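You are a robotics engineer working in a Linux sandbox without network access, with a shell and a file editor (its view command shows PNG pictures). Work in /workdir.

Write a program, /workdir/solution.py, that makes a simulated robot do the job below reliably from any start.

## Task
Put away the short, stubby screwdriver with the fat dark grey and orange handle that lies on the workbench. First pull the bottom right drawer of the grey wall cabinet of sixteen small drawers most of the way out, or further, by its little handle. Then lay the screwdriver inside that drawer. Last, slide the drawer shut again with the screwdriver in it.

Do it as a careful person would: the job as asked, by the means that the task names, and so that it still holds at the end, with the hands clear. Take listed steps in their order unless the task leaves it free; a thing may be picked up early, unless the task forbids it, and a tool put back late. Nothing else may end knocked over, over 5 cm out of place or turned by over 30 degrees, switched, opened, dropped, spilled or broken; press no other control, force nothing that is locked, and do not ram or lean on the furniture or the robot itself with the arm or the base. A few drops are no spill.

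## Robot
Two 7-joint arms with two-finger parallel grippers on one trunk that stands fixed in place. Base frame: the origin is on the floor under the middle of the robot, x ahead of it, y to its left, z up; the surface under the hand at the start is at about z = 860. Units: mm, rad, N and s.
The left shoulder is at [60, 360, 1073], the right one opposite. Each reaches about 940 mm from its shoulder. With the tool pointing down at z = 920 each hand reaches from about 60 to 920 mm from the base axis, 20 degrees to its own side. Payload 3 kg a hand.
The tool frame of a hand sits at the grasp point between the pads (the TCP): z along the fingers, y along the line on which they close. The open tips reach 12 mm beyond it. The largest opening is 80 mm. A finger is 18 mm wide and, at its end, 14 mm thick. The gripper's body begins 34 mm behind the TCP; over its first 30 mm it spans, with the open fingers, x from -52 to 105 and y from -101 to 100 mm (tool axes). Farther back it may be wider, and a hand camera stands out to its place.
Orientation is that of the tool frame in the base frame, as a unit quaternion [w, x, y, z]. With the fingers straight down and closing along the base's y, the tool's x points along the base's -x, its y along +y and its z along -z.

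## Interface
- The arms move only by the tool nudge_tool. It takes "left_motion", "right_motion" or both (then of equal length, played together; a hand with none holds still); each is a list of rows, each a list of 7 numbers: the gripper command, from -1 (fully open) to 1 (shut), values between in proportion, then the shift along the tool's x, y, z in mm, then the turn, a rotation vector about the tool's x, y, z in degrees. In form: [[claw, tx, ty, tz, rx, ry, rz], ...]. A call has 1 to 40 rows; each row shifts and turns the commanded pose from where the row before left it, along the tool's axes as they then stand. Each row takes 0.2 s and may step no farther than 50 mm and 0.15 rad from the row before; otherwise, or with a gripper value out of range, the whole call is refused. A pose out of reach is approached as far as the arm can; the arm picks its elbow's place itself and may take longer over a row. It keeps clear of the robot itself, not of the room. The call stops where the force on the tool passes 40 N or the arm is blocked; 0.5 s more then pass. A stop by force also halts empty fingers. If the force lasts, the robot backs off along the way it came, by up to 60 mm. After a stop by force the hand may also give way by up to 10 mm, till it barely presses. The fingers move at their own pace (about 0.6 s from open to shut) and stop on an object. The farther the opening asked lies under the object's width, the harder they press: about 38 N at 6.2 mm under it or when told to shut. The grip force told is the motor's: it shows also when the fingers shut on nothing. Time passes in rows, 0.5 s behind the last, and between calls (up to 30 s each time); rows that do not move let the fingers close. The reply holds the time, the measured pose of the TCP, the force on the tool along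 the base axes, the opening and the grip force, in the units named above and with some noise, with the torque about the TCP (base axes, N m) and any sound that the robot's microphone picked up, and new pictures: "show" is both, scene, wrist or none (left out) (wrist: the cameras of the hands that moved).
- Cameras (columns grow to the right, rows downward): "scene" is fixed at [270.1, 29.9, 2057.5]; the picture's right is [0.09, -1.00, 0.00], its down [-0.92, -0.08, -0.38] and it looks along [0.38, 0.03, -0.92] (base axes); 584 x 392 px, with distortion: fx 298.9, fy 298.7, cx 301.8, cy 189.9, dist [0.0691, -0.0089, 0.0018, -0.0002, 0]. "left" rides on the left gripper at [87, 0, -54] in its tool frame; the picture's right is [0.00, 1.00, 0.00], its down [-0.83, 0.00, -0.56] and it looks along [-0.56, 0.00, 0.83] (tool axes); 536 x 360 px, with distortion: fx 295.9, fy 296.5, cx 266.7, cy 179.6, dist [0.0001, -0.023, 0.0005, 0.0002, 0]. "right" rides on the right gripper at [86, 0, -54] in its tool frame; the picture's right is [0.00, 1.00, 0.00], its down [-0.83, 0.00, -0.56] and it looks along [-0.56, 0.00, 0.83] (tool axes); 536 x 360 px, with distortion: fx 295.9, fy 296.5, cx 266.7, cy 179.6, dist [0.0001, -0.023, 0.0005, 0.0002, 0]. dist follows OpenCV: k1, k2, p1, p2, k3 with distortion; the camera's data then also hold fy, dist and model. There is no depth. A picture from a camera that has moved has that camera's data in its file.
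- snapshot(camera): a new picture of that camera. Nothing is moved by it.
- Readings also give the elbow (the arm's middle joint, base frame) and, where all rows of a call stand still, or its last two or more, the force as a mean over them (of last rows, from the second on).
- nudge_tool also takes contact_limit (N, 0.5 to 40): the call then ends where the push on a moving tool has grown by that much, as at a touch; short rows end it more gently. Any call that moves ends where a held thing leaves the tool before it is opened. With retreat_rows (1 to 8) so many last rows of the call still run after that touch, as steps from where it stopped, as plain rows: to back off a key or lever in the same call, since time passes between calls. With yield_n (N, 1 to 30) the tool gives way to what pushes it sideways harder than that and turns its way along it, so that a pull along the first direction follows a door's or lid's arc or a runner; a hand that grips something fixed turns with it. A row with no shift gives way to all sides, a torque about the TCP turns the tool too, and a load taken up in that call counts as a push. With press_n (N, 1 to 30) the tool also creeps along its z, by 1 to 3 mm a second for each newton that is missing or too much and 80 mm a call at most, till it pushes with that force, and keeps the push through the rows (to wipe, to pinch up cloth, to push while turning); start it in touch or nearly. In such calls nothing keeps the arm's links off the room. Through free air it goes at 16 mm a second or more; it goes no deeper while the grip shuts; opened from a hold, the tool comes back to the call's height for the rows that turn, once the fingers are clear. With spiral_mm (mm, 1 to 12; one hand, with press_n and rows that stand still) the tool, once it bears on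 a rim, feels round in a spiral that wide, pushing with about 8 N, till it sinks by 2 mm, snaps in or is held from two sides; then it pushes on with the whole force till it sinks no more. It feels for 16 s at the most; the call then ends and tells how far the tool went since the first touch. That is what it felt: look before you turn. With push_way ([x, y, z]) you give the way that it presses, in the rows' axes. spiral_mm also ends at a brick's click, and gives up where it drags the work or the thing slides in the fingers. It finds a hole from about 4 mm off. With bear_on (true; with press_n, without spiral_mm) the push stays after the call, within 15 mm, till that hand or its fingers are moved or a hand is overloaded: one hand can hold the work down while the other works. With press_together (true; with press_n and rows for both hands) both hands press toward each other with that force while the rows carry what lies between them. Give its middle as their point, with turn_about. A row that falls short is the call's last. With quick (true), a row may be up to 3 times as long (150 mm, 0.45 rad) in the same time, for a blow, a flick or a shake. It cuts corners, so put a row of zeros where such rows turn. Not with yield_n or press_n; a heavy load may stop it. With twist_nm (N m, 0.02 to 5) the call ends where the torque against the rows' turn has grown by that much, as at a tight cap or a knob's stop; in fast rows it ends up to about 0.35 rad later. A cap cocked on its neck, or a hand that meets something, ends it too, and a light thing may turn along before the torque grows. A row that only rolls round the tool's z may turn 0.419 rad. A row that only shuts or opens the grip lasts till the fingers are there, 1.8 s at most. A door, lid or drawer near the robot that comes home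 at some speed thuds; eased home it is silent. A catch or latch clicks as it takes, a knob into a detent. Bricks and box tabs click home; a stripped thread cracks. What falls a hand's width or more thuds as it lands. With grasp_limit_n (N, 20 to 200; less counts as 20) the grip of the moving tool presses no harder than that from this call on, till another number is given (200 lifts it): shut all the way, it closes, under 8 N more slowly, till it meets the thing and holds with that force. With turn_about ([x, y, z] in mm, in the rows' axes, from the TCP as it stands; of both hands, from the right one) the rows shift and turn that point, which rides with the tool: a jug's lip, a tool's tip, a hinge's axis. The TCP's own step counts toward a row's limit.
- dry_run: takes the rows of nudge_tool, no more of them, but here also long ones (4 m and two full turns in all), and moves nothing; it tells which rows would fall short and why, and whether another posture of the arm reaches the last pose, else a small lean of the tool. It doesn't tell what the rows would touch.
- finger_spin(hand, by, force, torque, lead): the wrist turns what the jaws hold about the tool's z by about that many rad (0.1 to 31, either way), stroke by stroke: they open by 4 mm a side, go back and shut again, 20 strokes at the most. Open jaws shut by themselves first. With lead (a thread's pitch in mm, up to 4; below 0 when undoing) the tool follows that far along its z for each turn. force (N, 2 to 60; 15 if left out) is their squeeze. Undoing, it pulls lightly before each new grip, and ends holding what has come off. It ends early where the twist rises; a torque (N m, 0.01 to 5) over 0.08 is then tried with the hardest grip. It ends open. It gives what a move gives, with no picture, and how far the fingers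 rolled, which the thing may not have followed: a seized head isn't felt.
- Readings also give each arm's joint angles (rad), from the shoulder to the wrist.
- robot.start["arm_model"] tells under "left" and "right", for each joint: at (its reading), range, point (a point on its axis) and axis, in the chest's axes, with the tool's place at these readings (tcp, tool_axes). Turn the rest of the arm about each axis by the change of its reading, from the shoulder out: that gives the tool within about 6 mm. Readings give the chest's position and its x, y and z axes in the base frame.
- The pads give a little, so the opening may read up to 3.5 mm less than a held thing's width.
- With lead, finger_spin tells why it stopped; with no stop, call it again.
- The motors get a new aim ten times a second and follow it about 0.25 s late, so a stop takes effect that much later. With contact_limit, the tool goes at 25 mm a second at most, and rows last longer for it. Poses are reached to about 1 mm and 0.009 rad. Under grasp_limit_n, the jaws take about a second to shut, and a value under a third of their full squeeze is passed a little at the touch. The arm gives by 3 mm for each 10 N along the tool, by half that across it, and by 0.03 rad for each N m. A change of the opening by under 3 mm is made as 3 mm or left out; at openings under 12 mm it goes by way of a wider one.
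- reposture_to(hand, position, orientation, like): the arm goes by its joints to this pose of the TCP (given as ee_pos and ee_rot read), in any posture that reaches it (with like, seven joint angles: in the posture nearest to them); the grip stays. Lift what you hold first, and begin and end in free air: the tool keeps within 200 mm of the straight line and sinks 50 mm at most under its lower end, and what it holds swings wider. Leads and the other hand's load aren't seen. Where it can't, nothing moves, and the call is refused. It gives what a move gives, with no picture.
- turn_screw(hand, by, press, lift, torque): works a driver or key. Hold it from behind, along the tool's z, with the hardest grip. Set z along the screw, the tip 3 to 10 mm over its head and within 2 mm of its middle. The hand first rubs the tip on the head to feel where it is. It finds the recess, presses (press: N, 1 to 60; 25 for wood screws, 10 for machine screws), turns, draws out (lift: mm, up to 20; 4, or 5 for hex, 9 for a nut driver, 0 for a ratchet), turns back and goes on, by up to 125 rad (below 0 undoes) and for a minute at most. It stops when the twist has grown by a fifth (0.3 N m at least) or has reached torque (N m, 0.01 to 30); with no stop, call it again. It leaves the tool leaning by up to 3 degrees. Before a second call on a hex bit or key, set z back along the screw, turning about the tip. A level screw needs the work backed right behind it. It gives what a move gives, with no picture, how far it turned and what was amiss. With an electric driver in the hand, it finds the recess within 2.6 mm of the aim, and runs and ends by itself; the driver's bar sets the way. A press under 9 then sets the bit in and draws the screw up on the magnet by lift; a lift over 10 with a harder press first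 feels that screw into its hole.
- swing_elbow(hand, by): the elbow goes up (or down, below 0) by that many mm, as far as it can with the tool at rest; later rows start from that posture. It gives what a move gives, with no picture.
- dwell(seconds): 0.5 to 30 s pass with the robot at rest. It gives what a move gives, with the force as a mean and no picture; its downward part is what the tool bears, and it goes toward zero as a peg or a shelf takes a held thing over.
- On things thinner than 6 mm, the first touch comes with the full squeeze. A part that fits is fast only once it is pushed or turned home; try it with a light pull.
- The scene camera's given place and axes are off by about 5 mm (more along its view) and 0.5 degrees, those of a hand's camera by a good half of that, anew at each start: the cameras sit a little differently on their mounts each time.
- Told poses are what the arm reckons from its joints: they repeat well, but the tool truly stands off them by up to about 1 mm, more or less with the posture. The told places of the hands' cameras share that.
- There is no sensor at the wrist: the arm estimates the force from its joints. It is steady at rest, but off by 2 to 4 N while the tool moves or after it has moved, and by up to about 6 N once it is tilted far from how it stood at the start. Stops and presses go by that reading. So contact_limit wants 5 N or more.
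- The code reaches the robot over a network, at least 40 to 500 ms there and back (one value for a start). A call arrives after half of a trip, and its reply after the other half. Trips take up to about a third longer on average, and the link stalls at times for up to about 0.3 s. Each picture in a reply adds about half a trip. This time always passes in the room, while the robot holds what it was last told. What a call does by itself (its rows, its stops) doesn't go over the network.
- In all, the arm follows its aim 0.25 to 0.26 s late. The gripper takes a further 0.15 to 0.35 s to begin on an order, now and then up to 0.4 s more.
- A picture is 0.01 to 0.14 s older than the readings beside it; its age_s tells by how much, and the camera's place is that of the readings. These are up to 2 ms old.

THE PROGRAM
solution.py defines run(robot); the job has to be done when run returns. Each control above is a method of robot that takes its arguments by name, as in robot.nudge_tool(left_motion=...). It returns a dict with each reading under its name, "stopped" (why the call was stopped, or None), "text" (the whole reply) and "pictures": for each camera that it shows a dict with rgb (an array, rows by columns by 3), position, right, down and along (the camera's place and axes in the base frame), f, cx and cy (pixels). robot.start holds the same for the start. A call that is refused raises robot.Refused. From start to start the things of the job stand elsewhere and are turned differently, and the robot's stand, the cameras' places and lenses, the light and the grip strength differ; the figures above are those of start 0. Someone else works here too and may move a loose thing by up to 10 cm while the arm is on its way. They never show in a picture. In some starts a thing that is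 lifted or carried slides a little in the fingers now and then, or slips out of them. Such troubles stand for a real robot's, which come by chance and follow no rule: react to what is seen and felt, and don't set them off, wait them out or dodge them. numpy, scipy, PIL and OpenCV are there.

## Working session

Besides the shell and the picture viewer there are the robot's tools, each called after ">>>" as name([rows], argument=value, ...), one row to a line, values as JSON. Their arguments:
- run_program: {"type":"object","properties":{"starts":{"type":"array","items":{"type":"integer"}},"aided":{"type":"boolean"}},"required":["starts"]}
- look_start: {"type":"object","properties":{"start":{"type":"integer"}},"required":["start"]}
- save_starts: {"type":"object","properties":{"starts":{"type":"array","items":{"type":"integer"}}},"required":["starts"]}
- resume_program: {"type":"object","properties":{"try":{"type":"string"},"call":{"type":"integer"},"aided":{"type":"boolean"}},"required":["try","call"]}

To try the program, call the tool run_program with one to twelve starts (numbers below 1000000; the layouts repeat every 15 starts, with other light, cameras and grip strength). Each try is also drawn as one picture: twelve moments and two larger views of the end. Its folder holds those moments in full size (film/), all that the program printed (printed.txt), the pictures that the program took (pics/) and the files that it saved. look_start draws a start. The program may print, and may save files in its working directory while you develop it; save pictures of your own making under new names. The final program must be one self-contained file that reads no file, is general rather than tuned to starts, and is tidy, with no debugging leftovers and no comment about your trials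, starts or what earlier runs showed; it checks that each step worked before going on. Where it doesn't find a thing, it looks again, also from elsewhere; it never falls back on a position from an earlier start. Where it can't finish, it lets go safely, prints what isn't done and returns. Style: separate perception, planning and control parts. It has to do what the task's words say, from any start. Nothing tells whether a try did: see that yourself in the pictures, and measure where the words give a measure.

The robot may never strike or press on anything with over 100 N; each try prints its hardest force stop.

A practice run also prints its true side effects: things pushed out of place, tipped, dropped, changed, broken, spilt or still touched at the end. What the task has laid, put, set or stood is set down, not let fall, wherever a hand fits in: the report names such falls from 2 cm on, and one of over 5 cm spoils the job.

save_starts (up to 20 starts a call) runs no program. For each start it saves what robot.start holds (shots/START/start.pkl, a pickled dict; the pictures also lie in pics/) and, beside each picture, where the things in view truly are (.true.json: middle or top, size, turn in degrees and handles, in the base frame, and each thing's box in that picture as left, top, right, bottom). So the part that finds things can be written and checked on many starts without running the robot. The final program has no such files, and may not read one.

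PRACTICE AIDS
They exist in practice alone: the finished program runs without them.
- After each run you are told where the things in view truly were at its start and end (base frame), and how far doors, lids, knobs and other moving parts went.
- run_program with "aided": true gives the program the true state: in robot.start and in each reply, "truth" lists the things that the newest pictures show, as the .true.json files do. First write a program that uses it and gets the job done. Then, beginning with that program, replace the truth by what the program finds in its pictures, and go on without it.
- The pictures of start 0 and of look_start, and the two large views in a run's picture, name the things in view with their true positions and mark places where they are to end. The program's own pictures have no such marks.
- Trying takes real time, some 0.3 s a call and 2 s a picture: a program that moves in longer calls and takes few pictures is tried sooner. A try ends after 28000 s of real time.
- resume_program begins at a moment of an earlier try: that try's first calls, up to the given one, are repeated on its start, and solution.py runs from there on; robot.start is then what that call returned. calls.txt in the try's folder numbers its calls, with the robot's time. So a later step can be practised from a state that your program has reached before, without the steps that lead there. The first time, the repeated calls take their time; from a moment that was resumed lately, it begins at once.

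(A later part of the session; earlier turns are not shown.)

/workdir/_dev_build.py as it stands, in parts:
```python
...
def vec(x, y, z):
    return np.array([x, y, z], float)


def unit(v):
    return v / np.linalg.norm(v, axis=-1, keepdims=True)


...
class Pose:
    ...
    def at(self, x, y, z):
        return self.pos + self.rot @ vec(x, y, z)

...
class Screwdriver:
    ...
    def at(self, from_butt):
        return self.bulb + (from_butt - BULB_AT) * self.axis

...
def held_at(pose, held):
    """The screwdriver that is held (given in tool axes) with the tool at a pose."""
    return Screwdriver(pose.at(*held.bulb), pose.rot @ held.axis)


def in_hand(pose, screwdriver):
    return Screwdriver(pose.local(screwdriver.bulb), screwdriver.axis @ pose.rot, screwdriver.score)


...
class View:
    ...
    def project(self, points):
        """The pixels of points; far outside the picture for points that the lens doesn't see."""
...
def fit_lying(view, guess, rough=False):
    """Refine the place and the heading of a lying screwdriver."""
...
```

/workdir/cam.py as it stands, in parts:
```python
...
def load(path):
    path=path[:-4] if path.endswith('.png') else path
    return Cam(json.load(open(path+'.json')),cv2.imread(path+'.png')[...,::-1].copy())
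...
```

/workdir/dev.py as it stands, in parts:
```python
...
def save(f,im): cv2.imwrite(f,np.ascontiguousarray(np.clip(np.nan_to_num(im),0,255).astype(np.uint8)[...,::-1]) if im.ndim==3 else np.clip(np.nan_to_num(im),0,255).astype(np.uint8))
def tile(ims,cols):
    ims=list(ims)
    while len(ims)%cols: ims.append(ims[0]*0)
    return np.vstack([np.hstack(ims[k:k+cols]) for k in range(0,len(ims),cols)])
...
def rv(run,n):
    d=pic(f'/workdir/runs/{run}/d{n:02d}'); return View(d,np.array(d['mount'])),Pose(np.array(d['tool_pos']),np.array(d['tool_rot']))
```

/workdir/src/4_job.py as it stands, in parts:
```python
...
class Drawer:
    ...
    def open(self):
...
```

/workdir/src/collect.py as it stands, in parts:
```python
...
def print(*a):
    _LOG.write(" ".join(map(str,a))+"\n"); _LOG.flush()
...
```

```bash
cd /workdir && cat src/2_plan.py src/3_control.py
```

```text
# ======================================================================================
# Planning
# ======================================================================================

HIGH_HOVER, LOW_HOVER = 170.0, 75.0
TRAVEL_Z = BENCH_Z + 230.0
GREATEST_SHORTFALL = 12.0


class ArmModel:
    """Kinematics of one arm, to choose postures that have reach and joint travel to spare."""

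    EASY = np.array([0.45, 0.2, 0.0, 1.7, 0.0, 1.1, 0.0])
    EASY_WEIGHT = np.array([0.5, 0.2, 1.0, 0.1, 0.5, 0.2, 0.15])
    LEAST_ELBOW_BEND = 0.68
    LEAST_JOINT_ROOM = 0.06

    def __init__(self, start, side):
        model = start["arm_model"][side]
        chest = np.array(start["chest axes"]).T
        origin = np.array(start["chest position"])
        self.zero = np.array(model["at"])
        self.low, self.high = np.array(model["range"]).T
        self.points = np.array(model["point"]) @ chest.T + origin
        self.axes = unit(np.array(model["axis"]) @ chest.T)
        self.tool = Pose(chest @ model["tcp"] + origin,
                         Rotation.from_matrix(chest @ np.array(model["tool_axes"]).T).as_matrix())
        self.shoulder = self.points[0]

    def forward(self, joints):
        """The tool's pose, and a point on and the direction of each joint's axis."""
        rot, shift, points, axes = np.eye(3), np.zeros(3), [], []
        for point, axis, angle in zip(self.points, self.axes, joints - self.zero):
            points.append(rot @ point + shift)
            axes.append(rot @ axis)
            rot = rot @ turn(axis * angle)
            shift = points[-1] - rot @ point
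        tool = Pose(rot @ self.tool.pos + shift, rot @ self.tool.rot)
        return tool, np.array(points), np.array(axes)

    def _strain(self, joints, wanted):
        """Residuals that grow off the wanted posture and near the limits, and their slopes."""
        near_low = np.maximum(0.0, self.low + 0.5 - joints)
        near_low[3] = 2.0 * max(0.0, 1.1 - joints[3])
        near_high = np.maximum(0.0, joints - self.high + 0.5)
        residuals = np.r_[self.EASY_WEIGHT * (joints - wanted), 4 * near_low, 4 * near_high]
        low_slope = -4.0 * (near_low > 0)
        low_slope[3] *= 2.0
        slopes = np.vstack([np.diag(self.EASY_WEIGHT), np.diag(low_slope),
                            np.diag(4.0 * (near_high > 0))])
        return residuals, slopes

    def solve(self, pose, seed, wanted):
        """The posture for a pose that is closest to the wanted one, sought from a seed, or None."""
        def terms(joints):
            tool, points, axes = self.forward(joints)
            error = np.r_[tool.pos - pose.pos, 300.0 * tool.rot @ turn_between(pose.rot, tool.rot)]
            slopes = np.vstack([np.cross(axes, tool.pos - points).T, 300.0 * axes.T])
            strain, strain_slopes = self._strain(joints, wanted)
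            return np.r_[error, strain], np.vstack([slopes, strain_slopes])

        joints = np.clip(seed, self.low, self.high)
        for strictness in (0.02,) * 12 + (0.1,) * 8 + (2.0,) * 6:
            residuals, slopes = terms(joints)
            weights = np.r_[np.full(6, strictness), np.ones(len(residuals) - 6)]
            slopes = slopes * weights[:, None]
            step = np.linalg.solve(slopes.T @ slopes + 0.3 * np.eye(7),
                                   -slopes.T @ (residuals * weights))
            joints = joints + step * min(1.0, 0.5 / max(np.abs(step).max(), 1e-9))
        room = np.minimum(joints - self.low, self.high - joints).min()
        reached = np.linalg.norm(terms(joints)[0][:6]) < 1.0
        if reached and room > self.LEAST_JOINT_ROOM and joints[3] > self.LEAST_ELBOW_BEND:
            return joints
        return None

    def posture(self, *poses):
        """Joint angles for the first pose, from which the others can be reached, or None."""
        best, least = None, np.inf
        for forearm, wrist in ((0.0, 0.5), (0.0, -2.3), (-1.8, 0.5)):
            joints = self.EASY.copy()
            joints[4], joints[6] = forearm, wrist
            wanted, strain = self.EASY, 0.0
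            for pose in reversed(poses):
                wanted = joints = self.solve(pose, joints, wanted)
                if joints is None:
                    break
                strain += np.sum(self._strain(joints, self.EASY)[0] ** 2)
            if joints is not None and strain < least:
                best, least = joints, strain
        return best


def heading_of(frame):
    return np.degrees(np.arctan2(frame.rot[1, 0], frame.rot[0, 0]))


def camera_pose(eye, target):
    """The tool pose that puts the hand's camera at eye, looking at target, below the fingers."""
    sight = target - eye
    lean = np.degrees(np.arctan2(np.hypot(sight[0], sight[1]), -sight[2]))
    rot = tool_axes(lean - CAMERA_LEAN, np.degrees(np.arctan2(sight[1], sight[0])))
    return Pose(eye - rot @ CAMERA_AT, rot)


def rest_pose(side):
    return Pose(vec(230.0, 520.0 * SIDES[side], 1330.0), tool_axes(0.0))


def wall_poses(side):
    """Poses close to the robot from which a hand's camera scans the wall."""
    sign = SIDES[side]
    for y, swing, z in ((200.0, -10.0, 1330.0), (170.0, -25.0, 1260.0), (240.0, 15.0, 1400.0)):
        yield Pose(vec(500.0, sign * y, z), tool_axes(90.0 - CAMERA_LEAN, sign * swing))


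def cabinet_poses(cabinet, side):
    """Poses from which a hand's camera sees the drawer from different directions."""
    sign = SIDES[side]
    return [camera_pose(cabinet.at(-290.0, 50.0 + sign * 110.0, 150.0), cabinet.at(0.0, 50.0, 30.0)),
            camera_pose(cabinet.at(-210.0, 70.0, 50.0), cabinet.at(0.0, 70.0, 50.0))]


def tab_pose(cabinet, side, tip_gap, aside=0.0):
    """Level fingers above and below the tab, their tips tip_gap short of the shut front."""
    sign = SIDES[side]
    rot = cabinet.rot @ np.column_stack([vec(0, sign, 0), vec(0, 0, sign), vec(1, 0, 0)])
    return Pose(cabinet.at(-tip_gap - TIP_REACH, sign * aside, TAB_Z), rot)


def plan_tab_offset(arm, cabinet, side):
    """How far toward its shoulder the hand has to take the tab to reach it, or None."""
    for aside in (0.0, 7.0, 14.0):
        if arm.posture(tab_pose(cabinet, side, 0.0, aside)) is not None:
            return aside
    return None


def bench_poses(side):
    """Poses from which a hand's camera scans the bench, the likeliest first."""
    sign = SIDES[side]
    for x, y, z, tilt, swing in ((330, -20, 1250, -20, 0), (330, 270, 1250, -20, 0),
                                 (380, -120, 1250, -10, -30), (500, 100, 1130, 5, 0),
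                                 (480, -130, 1130, 5, -15), (480, 330, 1130, 5, 0)):
        yield Pose(vec(x, sign * y, z), tool_axes(tilt, sign * swing))


@dataclass
class Grasp:
    """A way to take the lying screwdriver by its neck, which then lies just beyond the TCP."""
    tilt: float
    mirrored: bool = False      # the camera stands over the tip instead of the butt

    def pose(self, screwdriver, height=0.0):
        rot = tool_axes(self.tilt, screwdriver.heading + 180.0 * self.mirrored)
        return Pose(screwdriver.at(NECK_AT) - 5.0 * rot[:, 2] + height * UP, rot)

    def hold(self):
        """The screwdriver so taken, in tool axes."""
        lying = lying_at(np.zeros(3), 0.0)
        return in_hand(self.pose(lying), lying)

    def reachable(self, arm, screwdriver):
        return arm.posture(self.pose(screwdriver, HIGH_HOVER), self.pose(screwdriver)) is not None


def laying_pose(place, rot, held):
    """The tool pose at which the held screwdriver touches down with its handle at a place."""
    hanging = held_at(Pose(np.zeros(3), rot), held)
    height = max(hanging.extent(-UP), TIP_REACH + 1.0)
    return Pose(place - hanging.at(HANDLE_MIDDLE) * (1, 1, 0) + height * UP, rot)


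@dataclass
class Delivery:
    """The way into the open drawer: before it, over it, just above the floor, and lowest."""
    before: Pose
    over: Pose
    near: Pose
    lowest: Pose
    joints: np.ndarray
    tilt: float
    shortfall: float    # the gap left under the screwdriver at the lowest pose


def delivery_at(arm, drawer, held, tilt):
    """Plan the way into the open drawer for one tilt of the tool; None if out of reach."""
    def fit(lean):
        rot = tool_axes(lean, heading_of(drawer))
        hanging = held_at(Pose(np.zeros(3), rot), held)
        inward = DRAWER_WALL + 6.0 + max(hanging.extent(-drawer.rot[:, 0]), 30.0)
        return rot, inward, hanging.extent(-UP)

    rot, inward, hang = fit(tilt)
    angle = np.radians(tilt)
    palm_limit = DRAWER_RIM + 1.0 - PALM_BACK * np.cos(angle) + PALM_HALF * np.sin(angle)
    touch = DRAWER_FLOOR + hang
    lowest = Pose(drawer.at(inward, 0.0, max(palm_limit, touch - 4.0)), rot)
    near = Pose(drawer.at(inward, 0.0, max(palm_limit, touch) + 9.0), rot)
    if arm.posture(near) is None:
        return None
    for lean in tilt + np.array([4.0, 8.0, 12.0, 16.0]):
        rot, inward, hang = fit(lean)
        over = Pose(drawer.at(inward + 1.0, 0.0, DRAWER_RIM + 10.0 + max(hang, 20.0)), rot)
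        before = over.shifted(drawer.rot @ vec(-170.0, 0.0, 0.0))
        joints = arm.posture(before, over, near)
        if joints is not None:
            return Delivery(before, over, near, lowest, joints, tilt, palm_limit - touch)
    return None


def plan_delivery(arm, drawer, held):
    """The steeper the tool, the deeper its fingers get before the palm meets the rim."""
    for tilt in np.arange(18.0, 62.0, 2.0):
        delivery = delivery_at(arm, drawer, held, tilt)
        if delivery is not None:
            return delivery if delivery.shortfall < GREATEST_SHORTFALL else None
    return None


def plan_grasps(arm, drawer):
    """The grasps with which the butt will reach the drawer's floor, or nearly; the best first."""
    rated = []
    for tilt in (-4.0, -8.0, -12.0, -16.0, -22.0, 2.0, 8.0):
        delivery = plan_delivery(arm, drawer, Grasp(tilt).hold())
        if delivery is not None:
            rated.append((max(delivery.shortfall, -1.5) + 0.2 * abs(tilt + 4.0), tilt))
    return [Grasp(tilt) for _, tilt in sorted(rated)]


def relay_places(screwdriver):
    """Places along the bench, toward and past the robot's middle, to lay the screwdriver anew."""
    x, y, _ = screwdriver.at(HANDLE_MIDDLE)
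    return [vec(x, y - np.sign(y) * way, BENCH_Z) for way in np.arange(0.0, abs(y) + 150.0, 50.0)]


def plan_relay(arm, grasp, places, taker, wanted):
    """A laying pose for one arm's grasp, after which the taker can use its wanted grasp."""
    for place in places:
        for heading in (0.0, 45.0, -45.0, 90.0, -90.0, 135.0, -135.0, 180.0):
            rot = grasp.pose(lying_at(place, heading)).rot
            pose = laying_pose(place, rot, grasp.hold())
            laid = held_at(pose, grasp.hold())
            spare = [Screwdriver(laid.bulb + vec(0.0, y, 0.0), laid.axis) for y in (-20.0, 20.0)]
            if (all(wanted.reachable(taker, thing) for thing in spare)
                    and arm.posture(Pose(vec(*pose.pos[:2], TRAVEL_Z), rot), pose) is not None):
                return pose
    return None


# ======================================================================================
# Control
# ======================================================================================

ROW_TIME, MAX_ROWS, MAX_ROW_TURN = 0.2, 40, 0.12
FREE_SPEED, CARRY_SPEED, NEAR_SPEED, FEEL_SPEED, TOUCH_SPEED = 190.0, 120.0, 25.0, 10.0, 4.0
TOUCH_FORCE, BLOCK_FORCE = 6.0, 12.0
GRIP_WIDTHS = (14.0, 32.0)


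class Hand:
    """One arm with its gripper and camera. Keeps track of the pose last commanded."""

    def __init__(self, robot, side):
        self.robot, self.side = robot, side
        self.model = ArmModel(robot.start, side)
        self.mount = np.zeros(6)
        self.readings = robot.start
        self.aim = self.pose
        self.claw = self._claw(self.width)
        self.held = None        # the screwdriver in tool axes, while the hand has it
        self.taken_at = None    # the pose at which it was last taken

    @property
    def pose(self):
        w, x, y, z = self.readings[f"{self.side}_ee_rot"]
        return Pose(np.array(self.readings[f"{self.side}_ee_pos"], float),
                    Rotation.from_quat([x, y, z, w]).as_matrix())

    @property
    def width(self):
        return self.readings[f"{self.side}_grip_width"]

    @property
    def holding(self):
        return self.claw == 1.0 and GRIP_WIDTHS[0] < self.width < GRIP_WIDTHS[1]

    @staticmethod
    def _claw(width):
        return float(np.clip(1.0 - 2.0 * width / FULL_OPENING, -1.0, 1.0))

    def _play(self, rows, **options):
        self.readings = self.robot.nudge_tool(**{f"{self.side}_motion": rows}, **options)
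        return not self.readings["stopped"]

    def _waypoints(self, goal, speed):
        """Poses along the straight way to the goal, one a row; fast ways ease in and out."""
        distance, angle = self.aim.gap(goal)
        count = int(np.ceil(max(distance / (speed * ROW_TIME), angle / MAX_ROW_TURN, 1.0)))
        steps = np.ones(count)
        if speed > NEAR_SPEED and count > 1:
            steps = np.r_[0.3, 0.7, steps[1:], 0.7, 0.3]
        return [self.aim.toward(goal, share) for share in np.cumsum(steps) / steps.sum()]

    def _rows(self, waypoints):
        rows = []
        for here, there in zip([self.aim] + waypoints, waypoints):
            rotation = np.degrees(turn_between(here.rot, there.rot))
            rows.append([self.claw, *here.local(there.pos).tolist(), *rotation.tolist()])
        return rows

    def move(self, goal, speed=FREE_SPEED, guard=None):
        """Go straight to a pose. False if a touch, a block or a loss ended the move."""
        options = {} if guard is None else {"contact_limit": guard}
        waypoints = self._waypoints(goal, speed)
        for first in range(0, len(waypoints), MAX_ROWS):
            part = waypoints[first:first + MAX_ROWS]
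            if not self._play(self._rows(part), **options):
                self.aim = self.pose
                return False
            self.aim = part[-1]
        return True

    def go(self, goal, speed=FREE_SPEED, guard=None):
        """Go straight to a pose and make sure that the tool has arrived."""
        if not self.move(goal, speed, guard):
            return False
        for _ in range(2):
            distance, angle = self.pose.gap(goal)
            if distance < 1.5 and angle < 0.015:
                return True
            self.wait()
            if self.pose.gap(goal)[0] > 1.5:
                self.aim = self.pose
                if not self.move(goal, min(speed, NEAR_SPEED), guard):
                    return False
        return self._arrived(goal)

    def feel(self, goal, speed, guard):
        """Move toward a pose till something stops the tool twice at one place. True if it did."""
        while not self.move(goal, speed, guard):
            stop = self.pose
            creep = stop.toward(goal, min(1.0, 4.0 / max(stop.gap(goal)[0], 1e-6)))
            if not self.move(creep, TOUCH_SPEED, guard) and self.pose.gap(stop)[0] < 1.5:
                return True
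        return False

    def travel(self, goal, *then, joints=None):
        """Go through free air to a pose, in a posture that suits the poses that follow."""
        joints = self.model.posture(goal, *then) if joints is None else joints
        if joints is None:
            return False
        for detour in (None, self.aim.toward(goal, 0.5), goal):
            if detour is not None and not self.move(detour):
                return False
            x, y, z, w = Rotation.from_matrix(goal.rot).as_quat().tolist()
            try:
                self.readings = self.robot.reposture_to(
                    hand=self.side, position=goal.pos.tolist(), orientation=[w, x, y, z],
                    like=joints.tolist())
                break
            except self.robot.Refused:
                continue
        return self._arrived(goal)

    def _arrived(self, goal):
        distance, angle = self.pose.gap(goal)
        arrived = not self.readings["stopped"] and distance < 4.0 and angle < 0.04
        self.aim = goal if arrived else self.pose
        return arrived

    def rise(self, height):
        """Go straight up to a height, gently at first, if the tool is lower."""
        for level, speed in ((min(height, self.aim.pos[2] + 15.0), NEAR_SPEED), (height, CARRY_SPEED)):
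            if level > self.aim.pos[2] + 1.0:
                self.move(self.aim.shifted((level - self.aim.pos[2]) * UP), speed)

    def wait(self):
        self._play([[self.claw, 0, 0, 0, 0, 0, 0]] * 2)

    def jaws(self, width):
        """Open or shut the fingers to a width; gives the width that they came to."""
        self.claw = self._claw(width)
        self._play([[self.claw, 0, 0, 0, 0, 0, 0]])
        return self.width

    def look(self):
        picture = self.robot.snapshot(camera=self.side)["pictures"][self.side]
        return View(picture, self.mount)
```

```bash
cd /workdir && cat src/4_job.py src/9_debug.py; cat mk.sh brief.sh dev.py
```

```text
# ======================================================================================
# The job
# ======================================================================================

TAB_OPENING, GRASP_OPENING, RELEASE_OPENING = 18.0, 42.0, 30.0
STANDOFF = 110.0
SURE, LIKELY, POSSIBLE = 0.7, 0.5, 0.3


def locate_cabinet(hands):
    """Scan the wall till the views agree. Gives the cabinet and the views that showed it."""
    sightings, headings = [], (0.0,)
    for poses in zip(*(wall_poses(hand.side) for hand in hands)):
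        for hand, pose in zip(hands, poses):
            if hand.travel(pose):
                view = hand.look()
                cabinet, score = find_cabinet(view, headings)
                if score > 0.25:
                    sightings.append((score, cabinet, view))
        for _, cabinet, _ in sorted(sightings, key=lambda sighting: -sighting[0]):
            alike = [(score, view) for score, other, view in sightings if cabinet.gap(other)[0] < 35.0]
            if sum(score for score, _ in alike) > 0.75:
                return cabinet, [view for _, view in alike]
        headings = np.arange(-20.0, 21.0, 4.0)
    raise Failure("the cabinet was not found")


class Drawer:
    """The bottom right drawer, and the hand that works it."""

    def __init__(self, hands):
        self.cabinet, views = locate_cabinet(hands)
        self.hand, self.other = sorted(
            hands, key=lambda hand: np.linalg.norm(hand.model.shoulder - self.cabinet.pos))
        self.views = [view for view in views if view.mount is self.hand.mount]
        self.aside = 0.0
        self.pulled = 0.0

    @property
    def frame(self):
        return Pose(self.cabinet.at(-self.pulled, 0.0, 0.0), self.cabinet.rot)

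    def _tab(self, gap):
        return tab_pose(self.cabinet, self.hand.side, gap, self.aside)

    def _gap(self):
        return -self.cabinet.local(self.hand.pose.pos)[0] - TIP_REACH

    def _look(self):
        """Refine the cabinet with a new view; True if that view agrees with it."""
        self.views.append(self.hand.look())
        self.cabinet, agreeing = fit_cabinet(self.views, self.cabinet)
        note("look", self.cabinet.pos, agreeing, self.hand.mount)
        return agreeing >= 8

    def survey(self):
        """Measure the cabinet from close by, which also calibrates the hand's camera."""
        self.other.travel(rest_pose(self.other.side))
        agreed = [self.hand.travel(pose) and self._look()
                  for pose in cabinet_poses(self.cabinet, self.hand.side)]
        self.hand.move(self.hand.aim.shifted(-70.0 * self.cabinet.rot[:, 0]))
        if not any(agreed):
            raise Failure("the cabinet was not recognised from close by")
        self.aside = plan_tab_offset(self.hand.model, self.cabinet, self.hand.side)
        if self.aside is None:
            raise Failure("the drawer's handle is out of reach")

    def face(self):
        """Bring the hand level before the drawer, with the fingers ready for the tab."""
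        gap = max(self.pulled + STANDOFF, 170.0)
        if not self.hand.travel(self._tab(gap), self._tab(0.0)):
            raise Failure("the hand did not get before the drawer")
        self.hand.jaws(TAB_OPENING)

    def leave(self):
        """Draw the level fingers straight back from the drawer."""
        self.hand.jaws(TAB_OPENING)
        self.hand.move(self._tab(self._gap() + 25.0), NEAR_SPEED)
        self.hand.go(self._tab(max(self.pulled + STANDOFF, 170.0)))

    def _push_home(self):
        """Push on the drawer's front till it stops. Gives the gap left, or None with no stop."""
        self.hand.go(self._tab(self.pulled + TAB_DEPTH + 12.0), CARRY_SPEED)
        stopped = (self.hand.feel(self._tab(8.0), NEAR_SPEED, BLOCK_FORCE)
                   or self.hand.feel(self._tab(-7.0), TOUCH_SPEED, TOUCH_FORCE))
        return self._gap() if stopped else None

    def _pinch(self):
        """Feel for the shut front, close on the tab, and take the cabinet's place from both."""
        gap = self._push_home()
        note("front", gap)
        if gap is None or gap > 5.0:
            return False
        self.cabinet = Pose(self.cabinet.at(-gap, 0.0, 0.0), self.cabinet.rot)
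        self.pulled = 0.0
        self.hand.move(self._tab(3.0), NEAR_SPEED)
        if not 0.8 < self.hand.jaws(0.0) < 7.0:
            return False
        for _ in range(3):
            rise = self.hand.pose.pos[2] - self.hand.aim.pos[2]
            note("rise", rise)
            if abs(rise) < 0.4:
                break
            self.cabinet = self.cabinet.shifted(rise * UP)
            self.hand.move(self._tab(3.0), NEAR_SPEED)
        return True

    def _pull(self):
        """Draw the pinched tab out to the drawer's stop; True if it came all the way."""
        start = self._gap()
        if not self.hand.feel(self._tab(start + DRAWER_TRAVEL - 12.0), NEAR_SPEED, BLOCK_FORCE):
            self.hand.feel(self._tab(start + DRAWER_TRAVEL + 8.0), TOUCH_SPEED, TOUCH_FORCE + 2.0)
        self.pulled = self._gap() - start
        note("pulled", self.pulled, self.hand.width)
        return self.hand.width > 0.8 and self.pulled > DRAWER_TRAVEL - 8.0

    def open(self):
        self.face()
        for _ in range(3):
            if self.pulled == 0.0:
                self._look()
                self.hand.go(self._tab(90.0))
                self._look()
            opened = self._pinch() and self._pull()
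            self.leave()
            if opened:
                return
        raise Failure("the drawer did not come out")

    def shows_screwdriver(self):
        """Look through the drawer's front, from where the hand faces it."""
        clarity = orange_in_drawer(self.hand.look(), self.frame)
        note("orange", clarity)
        return clarity > 0.09

    def shut(self):
        for _ in range(3):
            gap = self._push_home()
            note("shut", gap)
            self.pulled = max(self._gap(), 0.0)
            self.leave()
            if gap is not None and gap < 1.5:
                return
        raise Failure("the drawer does not go all the way in")


def sight(hand):
    """The screwdriver as the hand's camera now sees it on the bench, or None."""
    found = find_screwdrivers(hand.look())
    note("sight", [(f.bulb, round(f.heading), round(f.score, 2)) for f in found[:1]])
    return found[0] if found and found[0].score > LIKELY else None


def search(robot, hand):
    """Look for the screwdriver from more and more places; the likeliest sighting first."""
    found = []
    for pose in bench_poses(hand.side):
        if hand.travel(pose):
            found += find_screwdrivers(hand.look())
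        if max((thing.score for thing in found), default=0.0) > SURE:
            break
    else:
        found += find_screwdrivers(View(robot.snapshot(camera="scene")["pictures"]["scene"]))
    places = []
    for thing in sorted(found, key=lambda thing: -thing.score):
        if thing.score > POSSIBLE and all(np.linalg.norm(thing.bulb - p.bulb) > 40.0 for p in places):
            places.append(thing)
    note("search", [(f.bulb, round(f.heading), round(f.score, 2)) for f in places])
    return places


def check_hold(hand):
    """Look at what the hand holds and note a slide. False if the screwdriver is gone."""
    hand.wait()
    if not hand.holding:
        hand.held = None
        note("lost")
        return False
    seen = find_in_hand(hand.look(), hand.pose, hand.held)
    note("hold", hand.width, seen)
    if seen.score > LIKELY and np.linalg.norm(seen.bulb - hand.held.bulb) > 4.5:
        hand.held = seen
    return True


def home_in(hand, screwdriver, grasps):
    """Hover ever closer till the screwdriver stays where expected.

    Gives the screwdriver as last seen (None if it is gone) and the grasp (None if out of reach).
    """
    grasp, height = None, HIGH_HOVER
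    for _ in range(8):
        if height == HIGH_HOVER:
            hand.rise(screwdriver.bulb[2] + HIGH_HOVER)
            grasp = next((g for g in grasps if g.reachable(hand.model, screwdriver)), None)
            if grasp is None or not hand.travel(grasp.pose(screwdriver, height), grasp.pose(screwdriver)):
                return screwdriver, None
        else:
            hand.go(grasp.pose(screwdriver, height), CARRY_SPEED)
        expected, screwdriver = screwdriver, sight(hand)
        if screwdriver is None:
            break
        off = max(np.linalg.norm(screwdriver.at(s) - expected.at(s)) for s in (0.0, NECK_AT))
        if height == LOW_HOVER and off < 7.0:
            return screwdriver, grasp
        height = LOW_HOVER if off < 20.0 else HIGH_HOVER
    return None, None


def pick_up(hand, screwdriver, grasp):
    """Take the screwdriver from the low hover and lift it. True if the hand then has it."""
    hand.jaws(GRASP_OPENING)
    target = grasp.pose(screwdriver)
    hand.go(grasp.pose(screwdriver, LOW_HOVER), NEAR_SPEED)
    if not hand.feel(target.shifted(45.0 * UP), NEAR_SPEED, TOUCH_FORCE + 2.0):
        hand.feel(target, FEEL_SPEED, TOUCH_FORCE + 2.0)
    between = find_in_hand(hand.look(), hand.pose, grasp.hold())
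    note("around", hand.pose.pos - target.pos, between)
    there = between.score > POSSIBLE and np.linalg.norm(between.bulb - grasp.hold().bulb) < 9.0
    if hand.pose.gap(target)[0] < 4.0 and there:
        hand.jaws(0.0)
        hand.held, hand.taken_at = in_hand(hand.pose, screwdriver), hand.pose
        if hand.holding:
            hand.rise(target.pos[2] + 60.0)
            if check_hold(hand):
                hand.rise(TRAVEL_Z)
                return True
    hand.held = None
    hand.jaws(GRASP_OPENING)
    hand.rise(TRAVEL_Z)
    return False


def lay_down(hand, pose):
    """Set the held screwdriver down on the bench at a laying pose, and rise from it."""
    above = Pose(vec(*pose.pos[:2], TRAVEL_Z), pose.rot)
    if hand.travel(above, pose):
        hand.go(pose.shifted(LOW_HOVER * UP), CARRY_SPEED)
        if not hand.feel(pose.shifted(10.0 * UP), NEAR_SPEED, TOUCH_FORCE + 2.0):
            hand.move(pose.shifted(-5.0 * UP), TOUCH_SPEED, TOUCH_FORCE)
        hand.jaws(GRASP_OPENING)
        hand.held = None
        hand.rise(TRAVEL_Z)


def put_back(hand):
    """Lay the held screwdriver down where it was taken."""
    place = hand.taken_at.pos - 0.0
    lay_down(hand, laying_pose(vec(*place[:2], BENCH_Z), hand.taken_at.rot, hand.held))


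def relay(drawer, screwdriver, grasps):
    """Lay the screwdriver anew, with either hand, so that the drawer's hand can take it."""
    worker = drawer.hand
    worker.travel(next(bench_poses(worker.side)))
    bench = worker.look()
    places = [place for k, place in enumerate(relay_places(screwdriver)) if k == 0 or is_bare(bench, place)]
    for hand in (worker, drawer.other):
        if hand is not worker:
            worker.travel(rest_pose(worker.side))
        seen, grasp = home_in(hand, screwdriver, [Grasp(-4.0), Grasp(4.0, mirrored=True)])
        if seen is None:
            break
        screwdriver = seen
        pose = grasp and plan_relay(hand.model, grasp, places, worker.model, grasps[0])
        if pose and pick_up(hand, screwdriver, grasp):
            lay_down(hand, pose)
            break
    drawer.other.rise(TRAVEL_Z)
    drawer.other.travel(rest_pose(drawer.other.side))


def fetch(robot, drawer, grasps):
    """Find the screwdriver and take it with the drawer's hand. True if that hand has it."""
    hand = drawer.hand
    for sighting in search(robot, hand)[:3]:
        screwdriver, grasp = home_in(hand, sighting, grasps)
        if grasp is not None:
            return pick_up(hand, screwdriver, grasp)
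        hand.rise(TRAVEL_Z)
        if screwdriver is not None and screwdriver.score > LIKELY:
            relay(drawer, screwdriver, grasps)
        if sighting.score > SURE:
            break
    return False


def deliver(drawer):
    """Lay the held screwdriver in the open drawer, and come back before it with empty fingers."""
    hand, delivery = drawer.hand, None
    for _ in range(5):
        held, last = hand.held, delivery
        delivery = plan_delivery(hand.model, drawer.frame, held)
        if delivery is None:
            delivery = last
            break
        note("delivery", delivery.tilt, delivery.shortfall)
        if last is not None:
            hand.go(Pose(hand.aim.pos - 120.0 * drawer.frame.rot[:, 0], hand.aim.rot), CARRY_SPEED)
        arrived = hand.travel(delivery.before, joints=delivery.joints)
        if not check_hold(hand):
            return
        if not arrived or hand.held is not held:
            delivery = None
            continue
        arrived = hand.go(delivery.over, CARRY_SPEED)
        if not check_hold(hand):
            break
        if not arrived or hand.held is not held:
            continue
        if hand.go(delivery.near, NEAR_SPEED, BLOCK_FORCE):
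            hand.move(delivery.lowest, TOUCH_SPEED, TOUCH_FORCE)
            note("low", hand.pose.pos - delivery.lowest.pos)
            hand.jaws(RELEASE_OPENING)
            hand.held = None
        hand.feel(delivery.over, NEAR_SPEED, BLOCK_FORCE)
        if hand.held is None or not check_hold(hand):
            break
    if delivery is not None:
        hand.go(delivery.before, CARRY_SPEED)
    if hand.held is not None:
        put_back(hand)


def stow(robot, drawer):
    """Get the screwdriver into the open drawer; the hand ends facing the drawer."""
    grasps = plan_grasps(drawer.hand.model, drawer.frame)
    note("grasps", grasps)
    if not grasps:
        raise Failure("the inside of the drawer is out of reach")
    for _ in range(7):
        if fetch(robot, drawer, grasps):
            deliver(drawer)
            drawer.face()
            if drawer.shows_screwdriver():
                return
    raise Failure("the screwdriver could not be found, taken or laid in")


def stand_down(hands):
    """Put down whatever is held and bring the hands to rest, clear of everything."""
    for hand in hands:
        if hand.held is not None and hand.holding:
            put_back(hand)
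        hand.rise(TRAVEL_Z)
        hand.travel(rest_pose(hand.side))


def run(robot):
    hands = [Hand(robot, side) for side in SIDES]
    to_do = ["pull the drawer out", "lay the screwdriver in it", "slide the drawer shut"]
    try:
        drawer = Drawer(hands)
        drawer.survey()
        drawer.open()
        to_do.pop(0)
        stow(robot, drawer)
        to_do.pop(0)
        drawer.shut()
        if not drawer.shows_screwdriver():
            raise Failure("the screwdriver does not show in the shut drawer")
        print("Done: the screwdriver is in the shut drawer.")
    except (Failure, robot.Refused) as trouble:
        print(f"Stopped: {trouble}. Not done: {'; '.join(to_do)}.")
    stand_down(hands)


import json
np.set_printoptions(precision=2, suppress=True, linewidth=200)
_LOG = open("log.txt", "w")
_N = [0]
def note(*a):
    _LOG.write("   # " + " ".join(map(str, a)) + "\n"); _LOG.flush()
def _wrap(name):
    f = getattr(Hand, name)
    def g(self, *a, **k):
        r = f(self, *a, **k)
        L = self.readings
        _LOG.write(f"t={L['t']:.1f} {self.side[0]} {name} -> {r} at={self.pose.pos} err={self.pose.pos-self.aim.pos} F={L[self.side+'_ft_force']} w={self.width} {(L.get('stopped') or '')[:90]} {L.get('sounds') or L.get('sound') or ''}\n"); _LOG.flush()
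        return r
    setattr(Hand, name, g)
for _n in ("move", "travel", "jaws"): _wrap(_n)
def _look(self):
    p = self.robot.snapshot(camera=self.side)["pictures"][self.side]
    n = f"d{_N[0]:02d}"; _N[0] += 1
    cv2.imwrite(n + ".png", p["rgb"][..., ::-1])
    d = {k: (v.tolist() if hasattr(v, "tolist") else v) for k, v in p.items() if k != "rgb"}
    d.update(side=self.side, tool_pos=self.pose.pos.tolist(), tool_rot=self.pose.rot.tolist(), mount=self.mount.tolist())
    json.dump(d, open(n + ".json", "w")); note("picture", n)
    return View(p, self.mount)
Hand.look = _look
#!/bin/bash
cd /workdir
cat src/0_head.py src/1a_view.py src/1b_cab.py src/1c_sd.py src/2_plan.py src/3_control.py src/4_job.py src/9_debug.py $@ > solution.py
python3 -c "import ast;ast.parse(open('solution.py').read())" && wc -l solution.py
#!/bin/bash
# notes and failed moves of a run, from the search on
awk '/# search/{p=1} p' $1/log.txt | grep -v "move -> True\|travel -> True\|grasps" | sed -E 's/array//g; s/np.float32//g; s/Screwdriver//; s/ +/ /g; s/stopped in row [0-9]+ \([a-z]+ hand\): //; s/(\.[0-9]{2})[0-9]+/\1/g; s/ err=\[[^]]*\]//' | awk '/picture/{printf "%s ", $3; next} {print}' | cut -c1-${2:-150}
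import json, glob, cv2, numpy as np, time, sys
def build(parts=('0_head','1a_view','1b_cab','1c_sd','2_plan','3_control')):
    import os
    src=''.join(open(f'/workdir/src/{p}.py').read() for p in parts if os.path.exists(f'/workdir/src/{p}.py'))
    open('/workdir/_dev_build.py','w').write(src)
build()
import _dev_build as S
from _dev_build import *
RUNS=sorted(glob.glob('/workdir/runs/008_start*')+glob.glob('/workdir/runs/007_start*'),key=lambda p:int(p.split('start')[1]))
def pic(path):
    path=path[:-4] if path.endswith('.png') else path
    d=json.load(open(path+'.json')); d['rgb']=cv2.imread(path+'.png')[...,::-1].copy(); return d
def true_sd(t):
    a=np.radians(t['yaw']); tl=np.radians(t['tilt']); ax=vec(np.cos(a)*np.cos(tl),np.sin(a)*np.cos(tl),-np.sin(tl))
    return Screwdriver(np.array(t['centre'])-31.5*ax,ax)
def save(f,im): cv2.imwrite(f,np.ascontiguousarray(np.clip(np.nan_to_num(im),0,255).astype(np.uint8)[...,::-1]) if im.ndim==3 else np.clip(np.nan_to_num(im),0,255).astype(np.uint8))
def tile(ims,cols):
    ims=list(ims)
    while len(ims)%cols: ims.append(ims[0]*0)
    return np.vstack([np.hstack(ims[k:k+cols]) for k in range(0,len(ims),cols)])
np.set_printoptions(precision=2,suppress=True,linewidth=200)
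def show(v,s,n=200,half=55,label=''):
    T=Template(v,s); px=v.project(T.points); c=v.project(s.at(35)); sc=n/(2*half*v.focal[0]/np.linalg.norm(s.bulb-v.camera().pos))
    M=np.float32([[sc,0,n/2-sc*c[0]],[0,sc,n/2-sc*c[1]]]); im=cv2.warpAffine(v.rgb,M,(n,n),flags=cv2.INTER_CUBIC)
    im=np.ascontiguousarray(255*np.clip(im/255,0,1)**0.7).astype(np.uint8)
    G=np.split((px-c)*sc+n/2,T.splits)
    for p in (G[0]+G[1])/2: cv2.circle(im,(int(round(p[0])),int(round(p[1]))),1,(0,255,0),-1)
    cv2.putText(im,f'{label} {s.score:.2f}',(3,14),0,0.45,(255,255,0)); return im
def rv(run,n):
    d=pic(f'/workdir/runs/{run}/d{n:02d}'); return View(d,np.array(d['mount'])),Pose(np.array(d['tool_pos']),np.array(d['tool_rot']))
```

```bash
cd /workdir && cat t21.py; ls runs | head -60; ./brief.sh runs/010_start27
```

```text
from dev import *
import re
tot=[]
for run in sorted(glob.glob('runs/010_start*'))+sorted(glob.glob('runs/009_start*')):
    L=open(run+'/log.txt').read().split('\n'); run=run[5:]
    idx=[int(L[i-1].split()[-1][1:]) for i,l in enumerate(L) if '# hold' in l][:4]
    v,tool=rv(run,idx[0]); H=Screwdriver(vec(32.5,0,7),unit(vec(-1,0,-0.04)))
    P=Pattern(v,tool,H); out=[]; t=time.time()
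    for n,sl,dz,sw in [(k,0,0,0) for k in idx[1:3]]+[(idx[1],8,0,0),(idx[2],0,6,0),(idx[2],0,0,0.4),(idx[1],-6,-4,-0.3)]:
        v,tool=rv(run,n); R=turn([0,sw,0]); p=H.at(49); G=Screwdriver(p+R@(H.at(17+sl)-p)+[0,0,dz],R@H.axis)
        h=P.follow(v,tool,G); e=h.bulb-H.bulb
        out.append(f"{h.score:.2f} {e[0]:4.1f} {e[2]:4.1f} {np.degrees(np.arcsin(h.axis[2])-np.arcsin(H.axis[2])):3.0f}|")
    print(run[-2:],*out,f'{time.time()-t:.1f}')
002_start1
003_start0
004_start0
005_start0
006_start0
007_start4
007_start9
008_start0
008_start1
008_start10
008_start11
008_start12
008_start13
008_start2
008_start3
008_start5
008_start6
008_start7
008_start8
009_start20
009_start21
010_start22
010_start23
010_start24
010_start25
010_start26
010_start27
010_start28
010_start29
010_start30
010_start31
010_start32
010_start33
 # search [(([309.92, 137.54, 875. ]), 25, (0.86)), (([ 667.81, -351.34, 875. ]), 36, (0.51)), (([622.63, 58.51, 875. ]), -82, (0.44)), (([586.21, -6.
d07  # sight [(([309.4 , 135.93, 875. ]), 27, (0.89))]
d08  # sight [(([308.8 , 135.77, 875. ]), 26, (0.89))]
t=71.7 r jaws -> 41.9 at=[338.2 151. 951.7] F=[0.7, -0.7, 1.3] w=41.9 
d09  # around [0.77 0.55 0.79] (bulb=([32.38, -1.45, 7.54]), axis=([-0.99, -0.09, -0.1 ]), score=(0.73))
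t=82.5 r jaws -> 21.3 at=[338.7 150.8 877.4] F=[0.8, -0.5, 1.9] w=21.3 
d10  # hold 21.3 (bulb=([32.19, -2.73, 5.81]), axis=([-1. , 0.04, 0.04]), score=(0.76))
 # delivery 36.0 -3.51
d11  # hold 21.3 (bulb=([31.86, -2.3 , 13.21]), axis=([-0.98, 0.07, -0.21]), score=(0.83))
 # delivery 36.0 -8.40
d12  # hold 21.3 (bulb=([31.93, -2.39, 12.98]), axis=([-0.98, 0.07, -0.2 ]), score=(0.81))
d13  # hold 21.3 (bulb=([32.12, -2.54, 13.13]), axis=([-0.97, 0.06, -0.21]), score=(0.79))
 # low [0.15 0.33 1.11]
t=110.9 r jaws -> 30.5 at=[ 810.3 -5.4 1227.8] F=[0.1, 0.6, 1.2] w=30.5 
t=121.7 r jaws -> 18.4 at=[ 643.1 -5.8 1214.1] F=[-1.9, 0.5, 0.9] w=18.4 
d14  # orange 0.31
t=134.3 r move -> False at=[ 877.6 -5.7 1213.9] F=[-3.1, 1.0, 0.6] w=18.4 the force on the tool changed by as much as was asked; the 
t=135.7 r move -> False at=[ 877.6 -5.6 1214.1] F=[-2.7, 1.3, 0.8] w=18.4 the force on the tool changed by as much as was asked; the 
 # shut -0.19
t=136.6 r jaws -> 18.4 at=[ 877.6 -5.7 1213.9] F=[-2.8, 1.2, 0.7] w=18.4 
d15  # orange 0.30
```

```bash
cd /workdir && python3 t21.py 2>&1 | tail -70
```

```text
22 0.95  0.9 -0.8   1| 0.94  0.3 -0.1   1| 0.94  0.5 -0.6   0| 0.91  0.0  0.8   3| 0.94  0.2  0.1   1| 0.95  1.1 -1.0   1| 0.8
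23 0.82  3.0 -1.5   2| 0.80  1.0 -0.4   0| 0.82  3.3 -1.9   1| 0.76 -0.1  1.1   2| 0.81  3.1 -1.9   2| 0.81  4.8 -3.0   3| 0.8
24 0.93 -1.3  0.5  -1| 0.93 -2.0  1.1  -1| 0.93 -1.3  0.6  -1| 0.93 -1.6  0.7  -1| 0.92 -2.3  1.2  -1| 0.93 -1.3  0.5  -1| 0.7
25 0.95  0.1  0.2   1| 0.93  0.5 -0.1   1| 0.93  0.1  0.0   2| 0.91  0.1  1.1   3| 0.94  0.6 -0.1   1| 0.95  0.1 -0.0   1| 0.9
26 0.92 -1.2  1.8  -2| 0.93 -0.7  1.6   1| 0.93 -0.7  1.5   0| 0.92 -1.3  2.3   1| 0.93 -1.2  1.9   1| 0.93 -1.0  1.7  -0| 0.8
27 0.88 -0.1  4.3  -4| 0.89 -0.3  4.4  -4| 0.89 -0.2  4.0  -7| 0.89 -0.4  4.5  -4| 0.86 -0.0  4.2  -9| 0.86  0.8  2.7 -11| 0.7
28 0.94  1.3 -0.9   1| 0.93  1.7 -1.1   1| 0.93  1.5 -1.1   1| 0.91  0.8 -0.3   0| 0.94  1.7 -1.3   0| 0.94  1.4 -1.1   1| 0.8
29 0.94  2.6 -1.2   1| 0.95  2.5 -1.1   1| 0.93  1.3 -0.5   0| 0.95  1.9 -1.1  -1| 0.95  2.0 -1.0  -0| 0.95  1.5 -0.5   0| 0.8
30 0.91  1.7 -0.9  -0| 0.91  1.3 -1.0  -1| 0.89  1.7 -0.7  -1| 0.91  1.7 -1.3  -0| 0.85  1.4 -1.1  -1| 0.91  1.6 -1.0  -1| 0.8
31 0.90 -1.7  6.2   0| 0.90 -0.4  5.0   1| 0.92 -0.2  3.1  -3| 0.92 -0.3  3.8  -3| 0.92  0.3  2.9  -5| 0.92 -0.2  3.1  -3| 0.8
32 0.87  1.4 -0.5   2| 0.89  1.4 -0.5   2| 0.88  0.6 -0.1   0| 0.85 -0.3  1.1   2| 0.88  1.2 -0.2   3| 0.87  1.6 -0.5   3| 0.8
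33 0.90  0.5  0.4   1| 0.91  1.5 -0.9   1| 0.89  0.5  0.5   2| 0.86 -0.3  1.1   2| 0.88  1.5 -1.5  -2| 0.90  0.4  0.5   0| 0.8
20 0.95 -2.1  3.6  -4| 0.96 -2.0  3.7  -4| 0.95 -1.7  3.3  -4| 0.94 -0.4  3.2  -0| 0.96 -1.9  3.7  -4| 0.95 -1.6  3.2  -4| 0.8
21 0.92  0.7  0.2   0| 0.94  1.8 -1.0   0| 0.93  1.4 -0.2   1| 0.95  1.8 -0.9   0| 0.92  0.6 -0.2  -1| 0.93  1.2 -0.2   1| 0.8
```

```bash
cd /workdir && cat > t22.py <<'E'
from dev import *
ims=[]
for run in ['010_start27','010_start31','009_start20']:
    L=open('runs/'+run+'/log.txt').read().split('\n')
    idx=[int(L[i-1].split()[-1][1:]) for i,l in enumerate(L) if '# hold' in l][:3]
    for n in [idx[0]-1]+idx:
        v,tool=rv(run,n); c=v.project(tool.at(20,0,7))
        M=np.float32([[2.2,0,150-2.2*c[0]],[0,2.2,170-2.2*c[1]]])
        im=cv2.warpAffine(v.rgb,M,(300,340),flags=cv2.INTER_CUBIC); im=np.ascontiguousarray(255*np.clip(im/255,0,1)**0.7).astype(np.uint8)
        for y in range(0,340,34): cv2.line(im,(0,y),(20,y),(0,255,0),1); cv2.line(im,(140,y),(160,y),(0,255,0),1)
        cv2.putText(im,f'{run[-2:]} d{n}',(30,14),0,0.5,(255,255,0)); ims.append(im)
save('o.png',tile(ims,4))
E
python3 t22.py
```

```text
(no output)
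```

View /workdir/o.png

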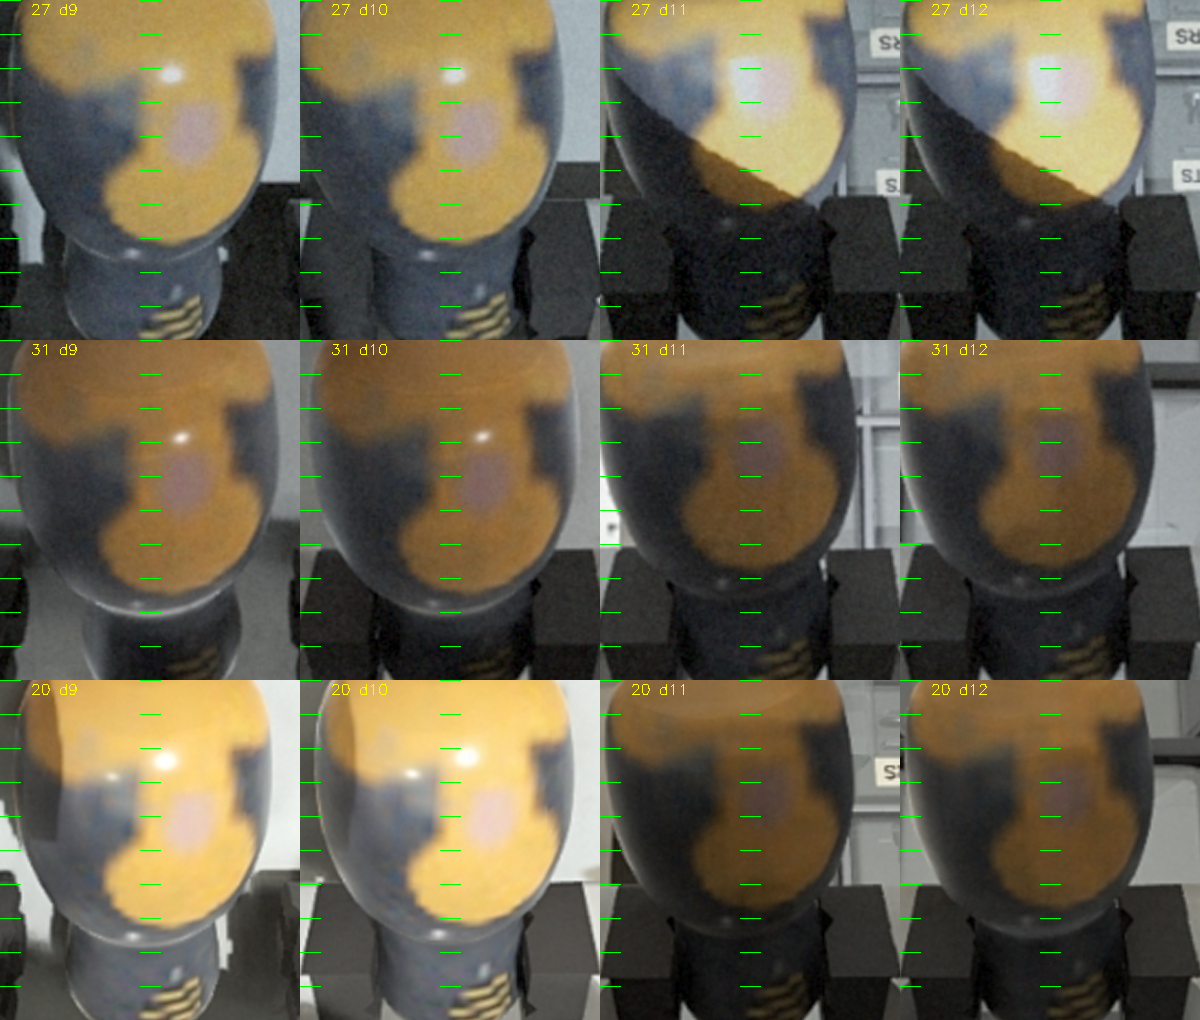

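```bash
cd /workdir && cat > t23.py <<'E'
from dev import *
for run in sorted(glob.glob('runs/009_start*'))+sorted(glob.glob('runs/010_start*')):
    L=open(run+'/log.txt').read().split('\n'); run=run[5:]
    n=[int(L[i-1].split()[-1][1:]) for i,l in enumerate(L) if '# hold' in l][0]
    out=[]
    for k in (n-1,n):
        v,tool=rv(run,k); H=Screwdriver(vec(32.5,0,5.5),unit(vec(-1,0,0.0)))
        G=held_at(tool,H); s=fit_lying(v,G); h=in_hand(tool,s)
        s2=fit_lying(v,Screwdriver(G.at(17+10),G.axis)); h2=in_hand(tool,s2)
        s3=fit_lying(v,Screwdriver(G.at(17-10),G.axis)); h3=in_hand(tool,s3)
        out.append(f"{s.score:.2f} {h.bulb[:2]-H.bulb[:2]} ({s2.score:.2f} {h2.bulb[0]-32.5:.1f}; {s3.score:.2f} {h3.bulb[0]-32.5:.1f})")
    print(run[-2:],*[o.ljust(50) for o in out])
E
python3 t23.py; grep -h "jaws -> 2[0-9]" runs/010*/log.txt | awk '{print $5}' | tr '\n' ' '; cat shots/6/pics/*scene*.true.json 2>/dev/null | python3 -c "
import json,sys
d=json.load(sys.stdin)
for t in (d if isinstance(d,list) else d.get('things',d)): print(str(t)[:170])"
```

```text
20 0.73 [-0.19 -1.05] (0.73 0.2; 0.75 1.0)            0.80 [2.01 0.1 ] (0.81 0.7; 0.74 2.8)             
21 0.62 [ 0.46 -0.34] (0.67 -1.1; 0.62 1.2)           0.73 [0.86 0.72] (0.76 -0.3; 0.69 1.7)            
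22 0.78 [1.32 1.25] (0.84 1.6; 0.75 2.4)              0.76 [ 0.33 -2.02] (0.78 0.3; 0.79 1.4)           
23 0.73 [-0.11  0.41] (0.76 -0.8; 0.69 0.1)           0.75 [-0.59 -0.11] (0.77 -1.5; 0.73 1.6)          
24 0.62 [0.31 3.03] (0.58 -0.2; 0.59 2.1)             0.71 [-1.22 -0.81] (0.63 -0.9; 0.61 0.7)          
25 0.75 [ 1.49 -1.14] (0.72 0.1; 0.73 1.8)            0.70 [ 1.46 -1.27] (0.73 1.4; 0.72 0.7)           
26 0.65 [ 0.17 -0.43] (0.65 -0.9; 0.63 1.4)           0.66 [-0.52 -0.23] (0.65 -1.3; 0.65 0.8)          
27 0.76 [ 1.08 -1.57] (0.75 -1.1; 0.72 2.5)           0.75 [ 1.03 -2.87] (0.85 -1.6; 0.83 2.0)          
28 0.64 [ 1.75 -0.02] (0.67 1.0; 0.61 2.1)            0.82 [ 1.3  -1.17] (0.81 0.3; 0.78 2.9)           
29 0.64 [-0.73 -0.35] (0.62 -0.9; 0.57 2.2)           0.77 [ 1.   -0.32] (0.81 0.4; 0.79 1.5)           
30 0.74 [0.83 0.03] (0.73 0.5; 0.66 0.4)              0.75 [-0.37 -1.06] (0.72 1.3; 0.75 2.2)           
31 0.83 [0.46 0.52] (0.83 0.0; 0.80 1.8)              0.80 [-0.15 -0.09] (0.81 -0.3; 0.79 1.5)          
32 0.82 [ 1.92 -0.37] (0.84 0.8; 0.79 2.7)            0.77 [ 0.39 -0.92] (0.78 -0.1; 0.72 2.3)          
33 0.66 [1.77 1.13] (0.73 0.8; 0.70 0.7)              0.72 [1.32 0.55] (0.79 1.0; 0.66 3.2)             
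21.3 21.4 21.8 29.6 21.4 21.3 21.3 21.3 21.5 21.5 21.5 29.6 21.4 21.5 29.5 21.6 29.6 21.3 {'name': 'bottom right small parts cabinet drawer', 'centre': [964.0, -6.0, 1199.0], 'handles': [[881.0, -6.0, 1214.0]], 'moves': 'slides', 'axis': [-1.0, 0.0, 0.0], 'now
{'name': 'stubby screwdriver', 'centre': [449.0, -140.0, 872.0], 'size': [97.0, 30.0, 30.0], 'yaw': -72.0, 'tilt': 6, 'foot_top_z': [851.0, 892.0], 'box': [214, 178, 236,
{'name': 'bottom right small parts cabinet drawer inside', 'top': [965.0, -6.0, 1182.0], 'size': [83.0, 145.0], 'yaw': -90.0}
```

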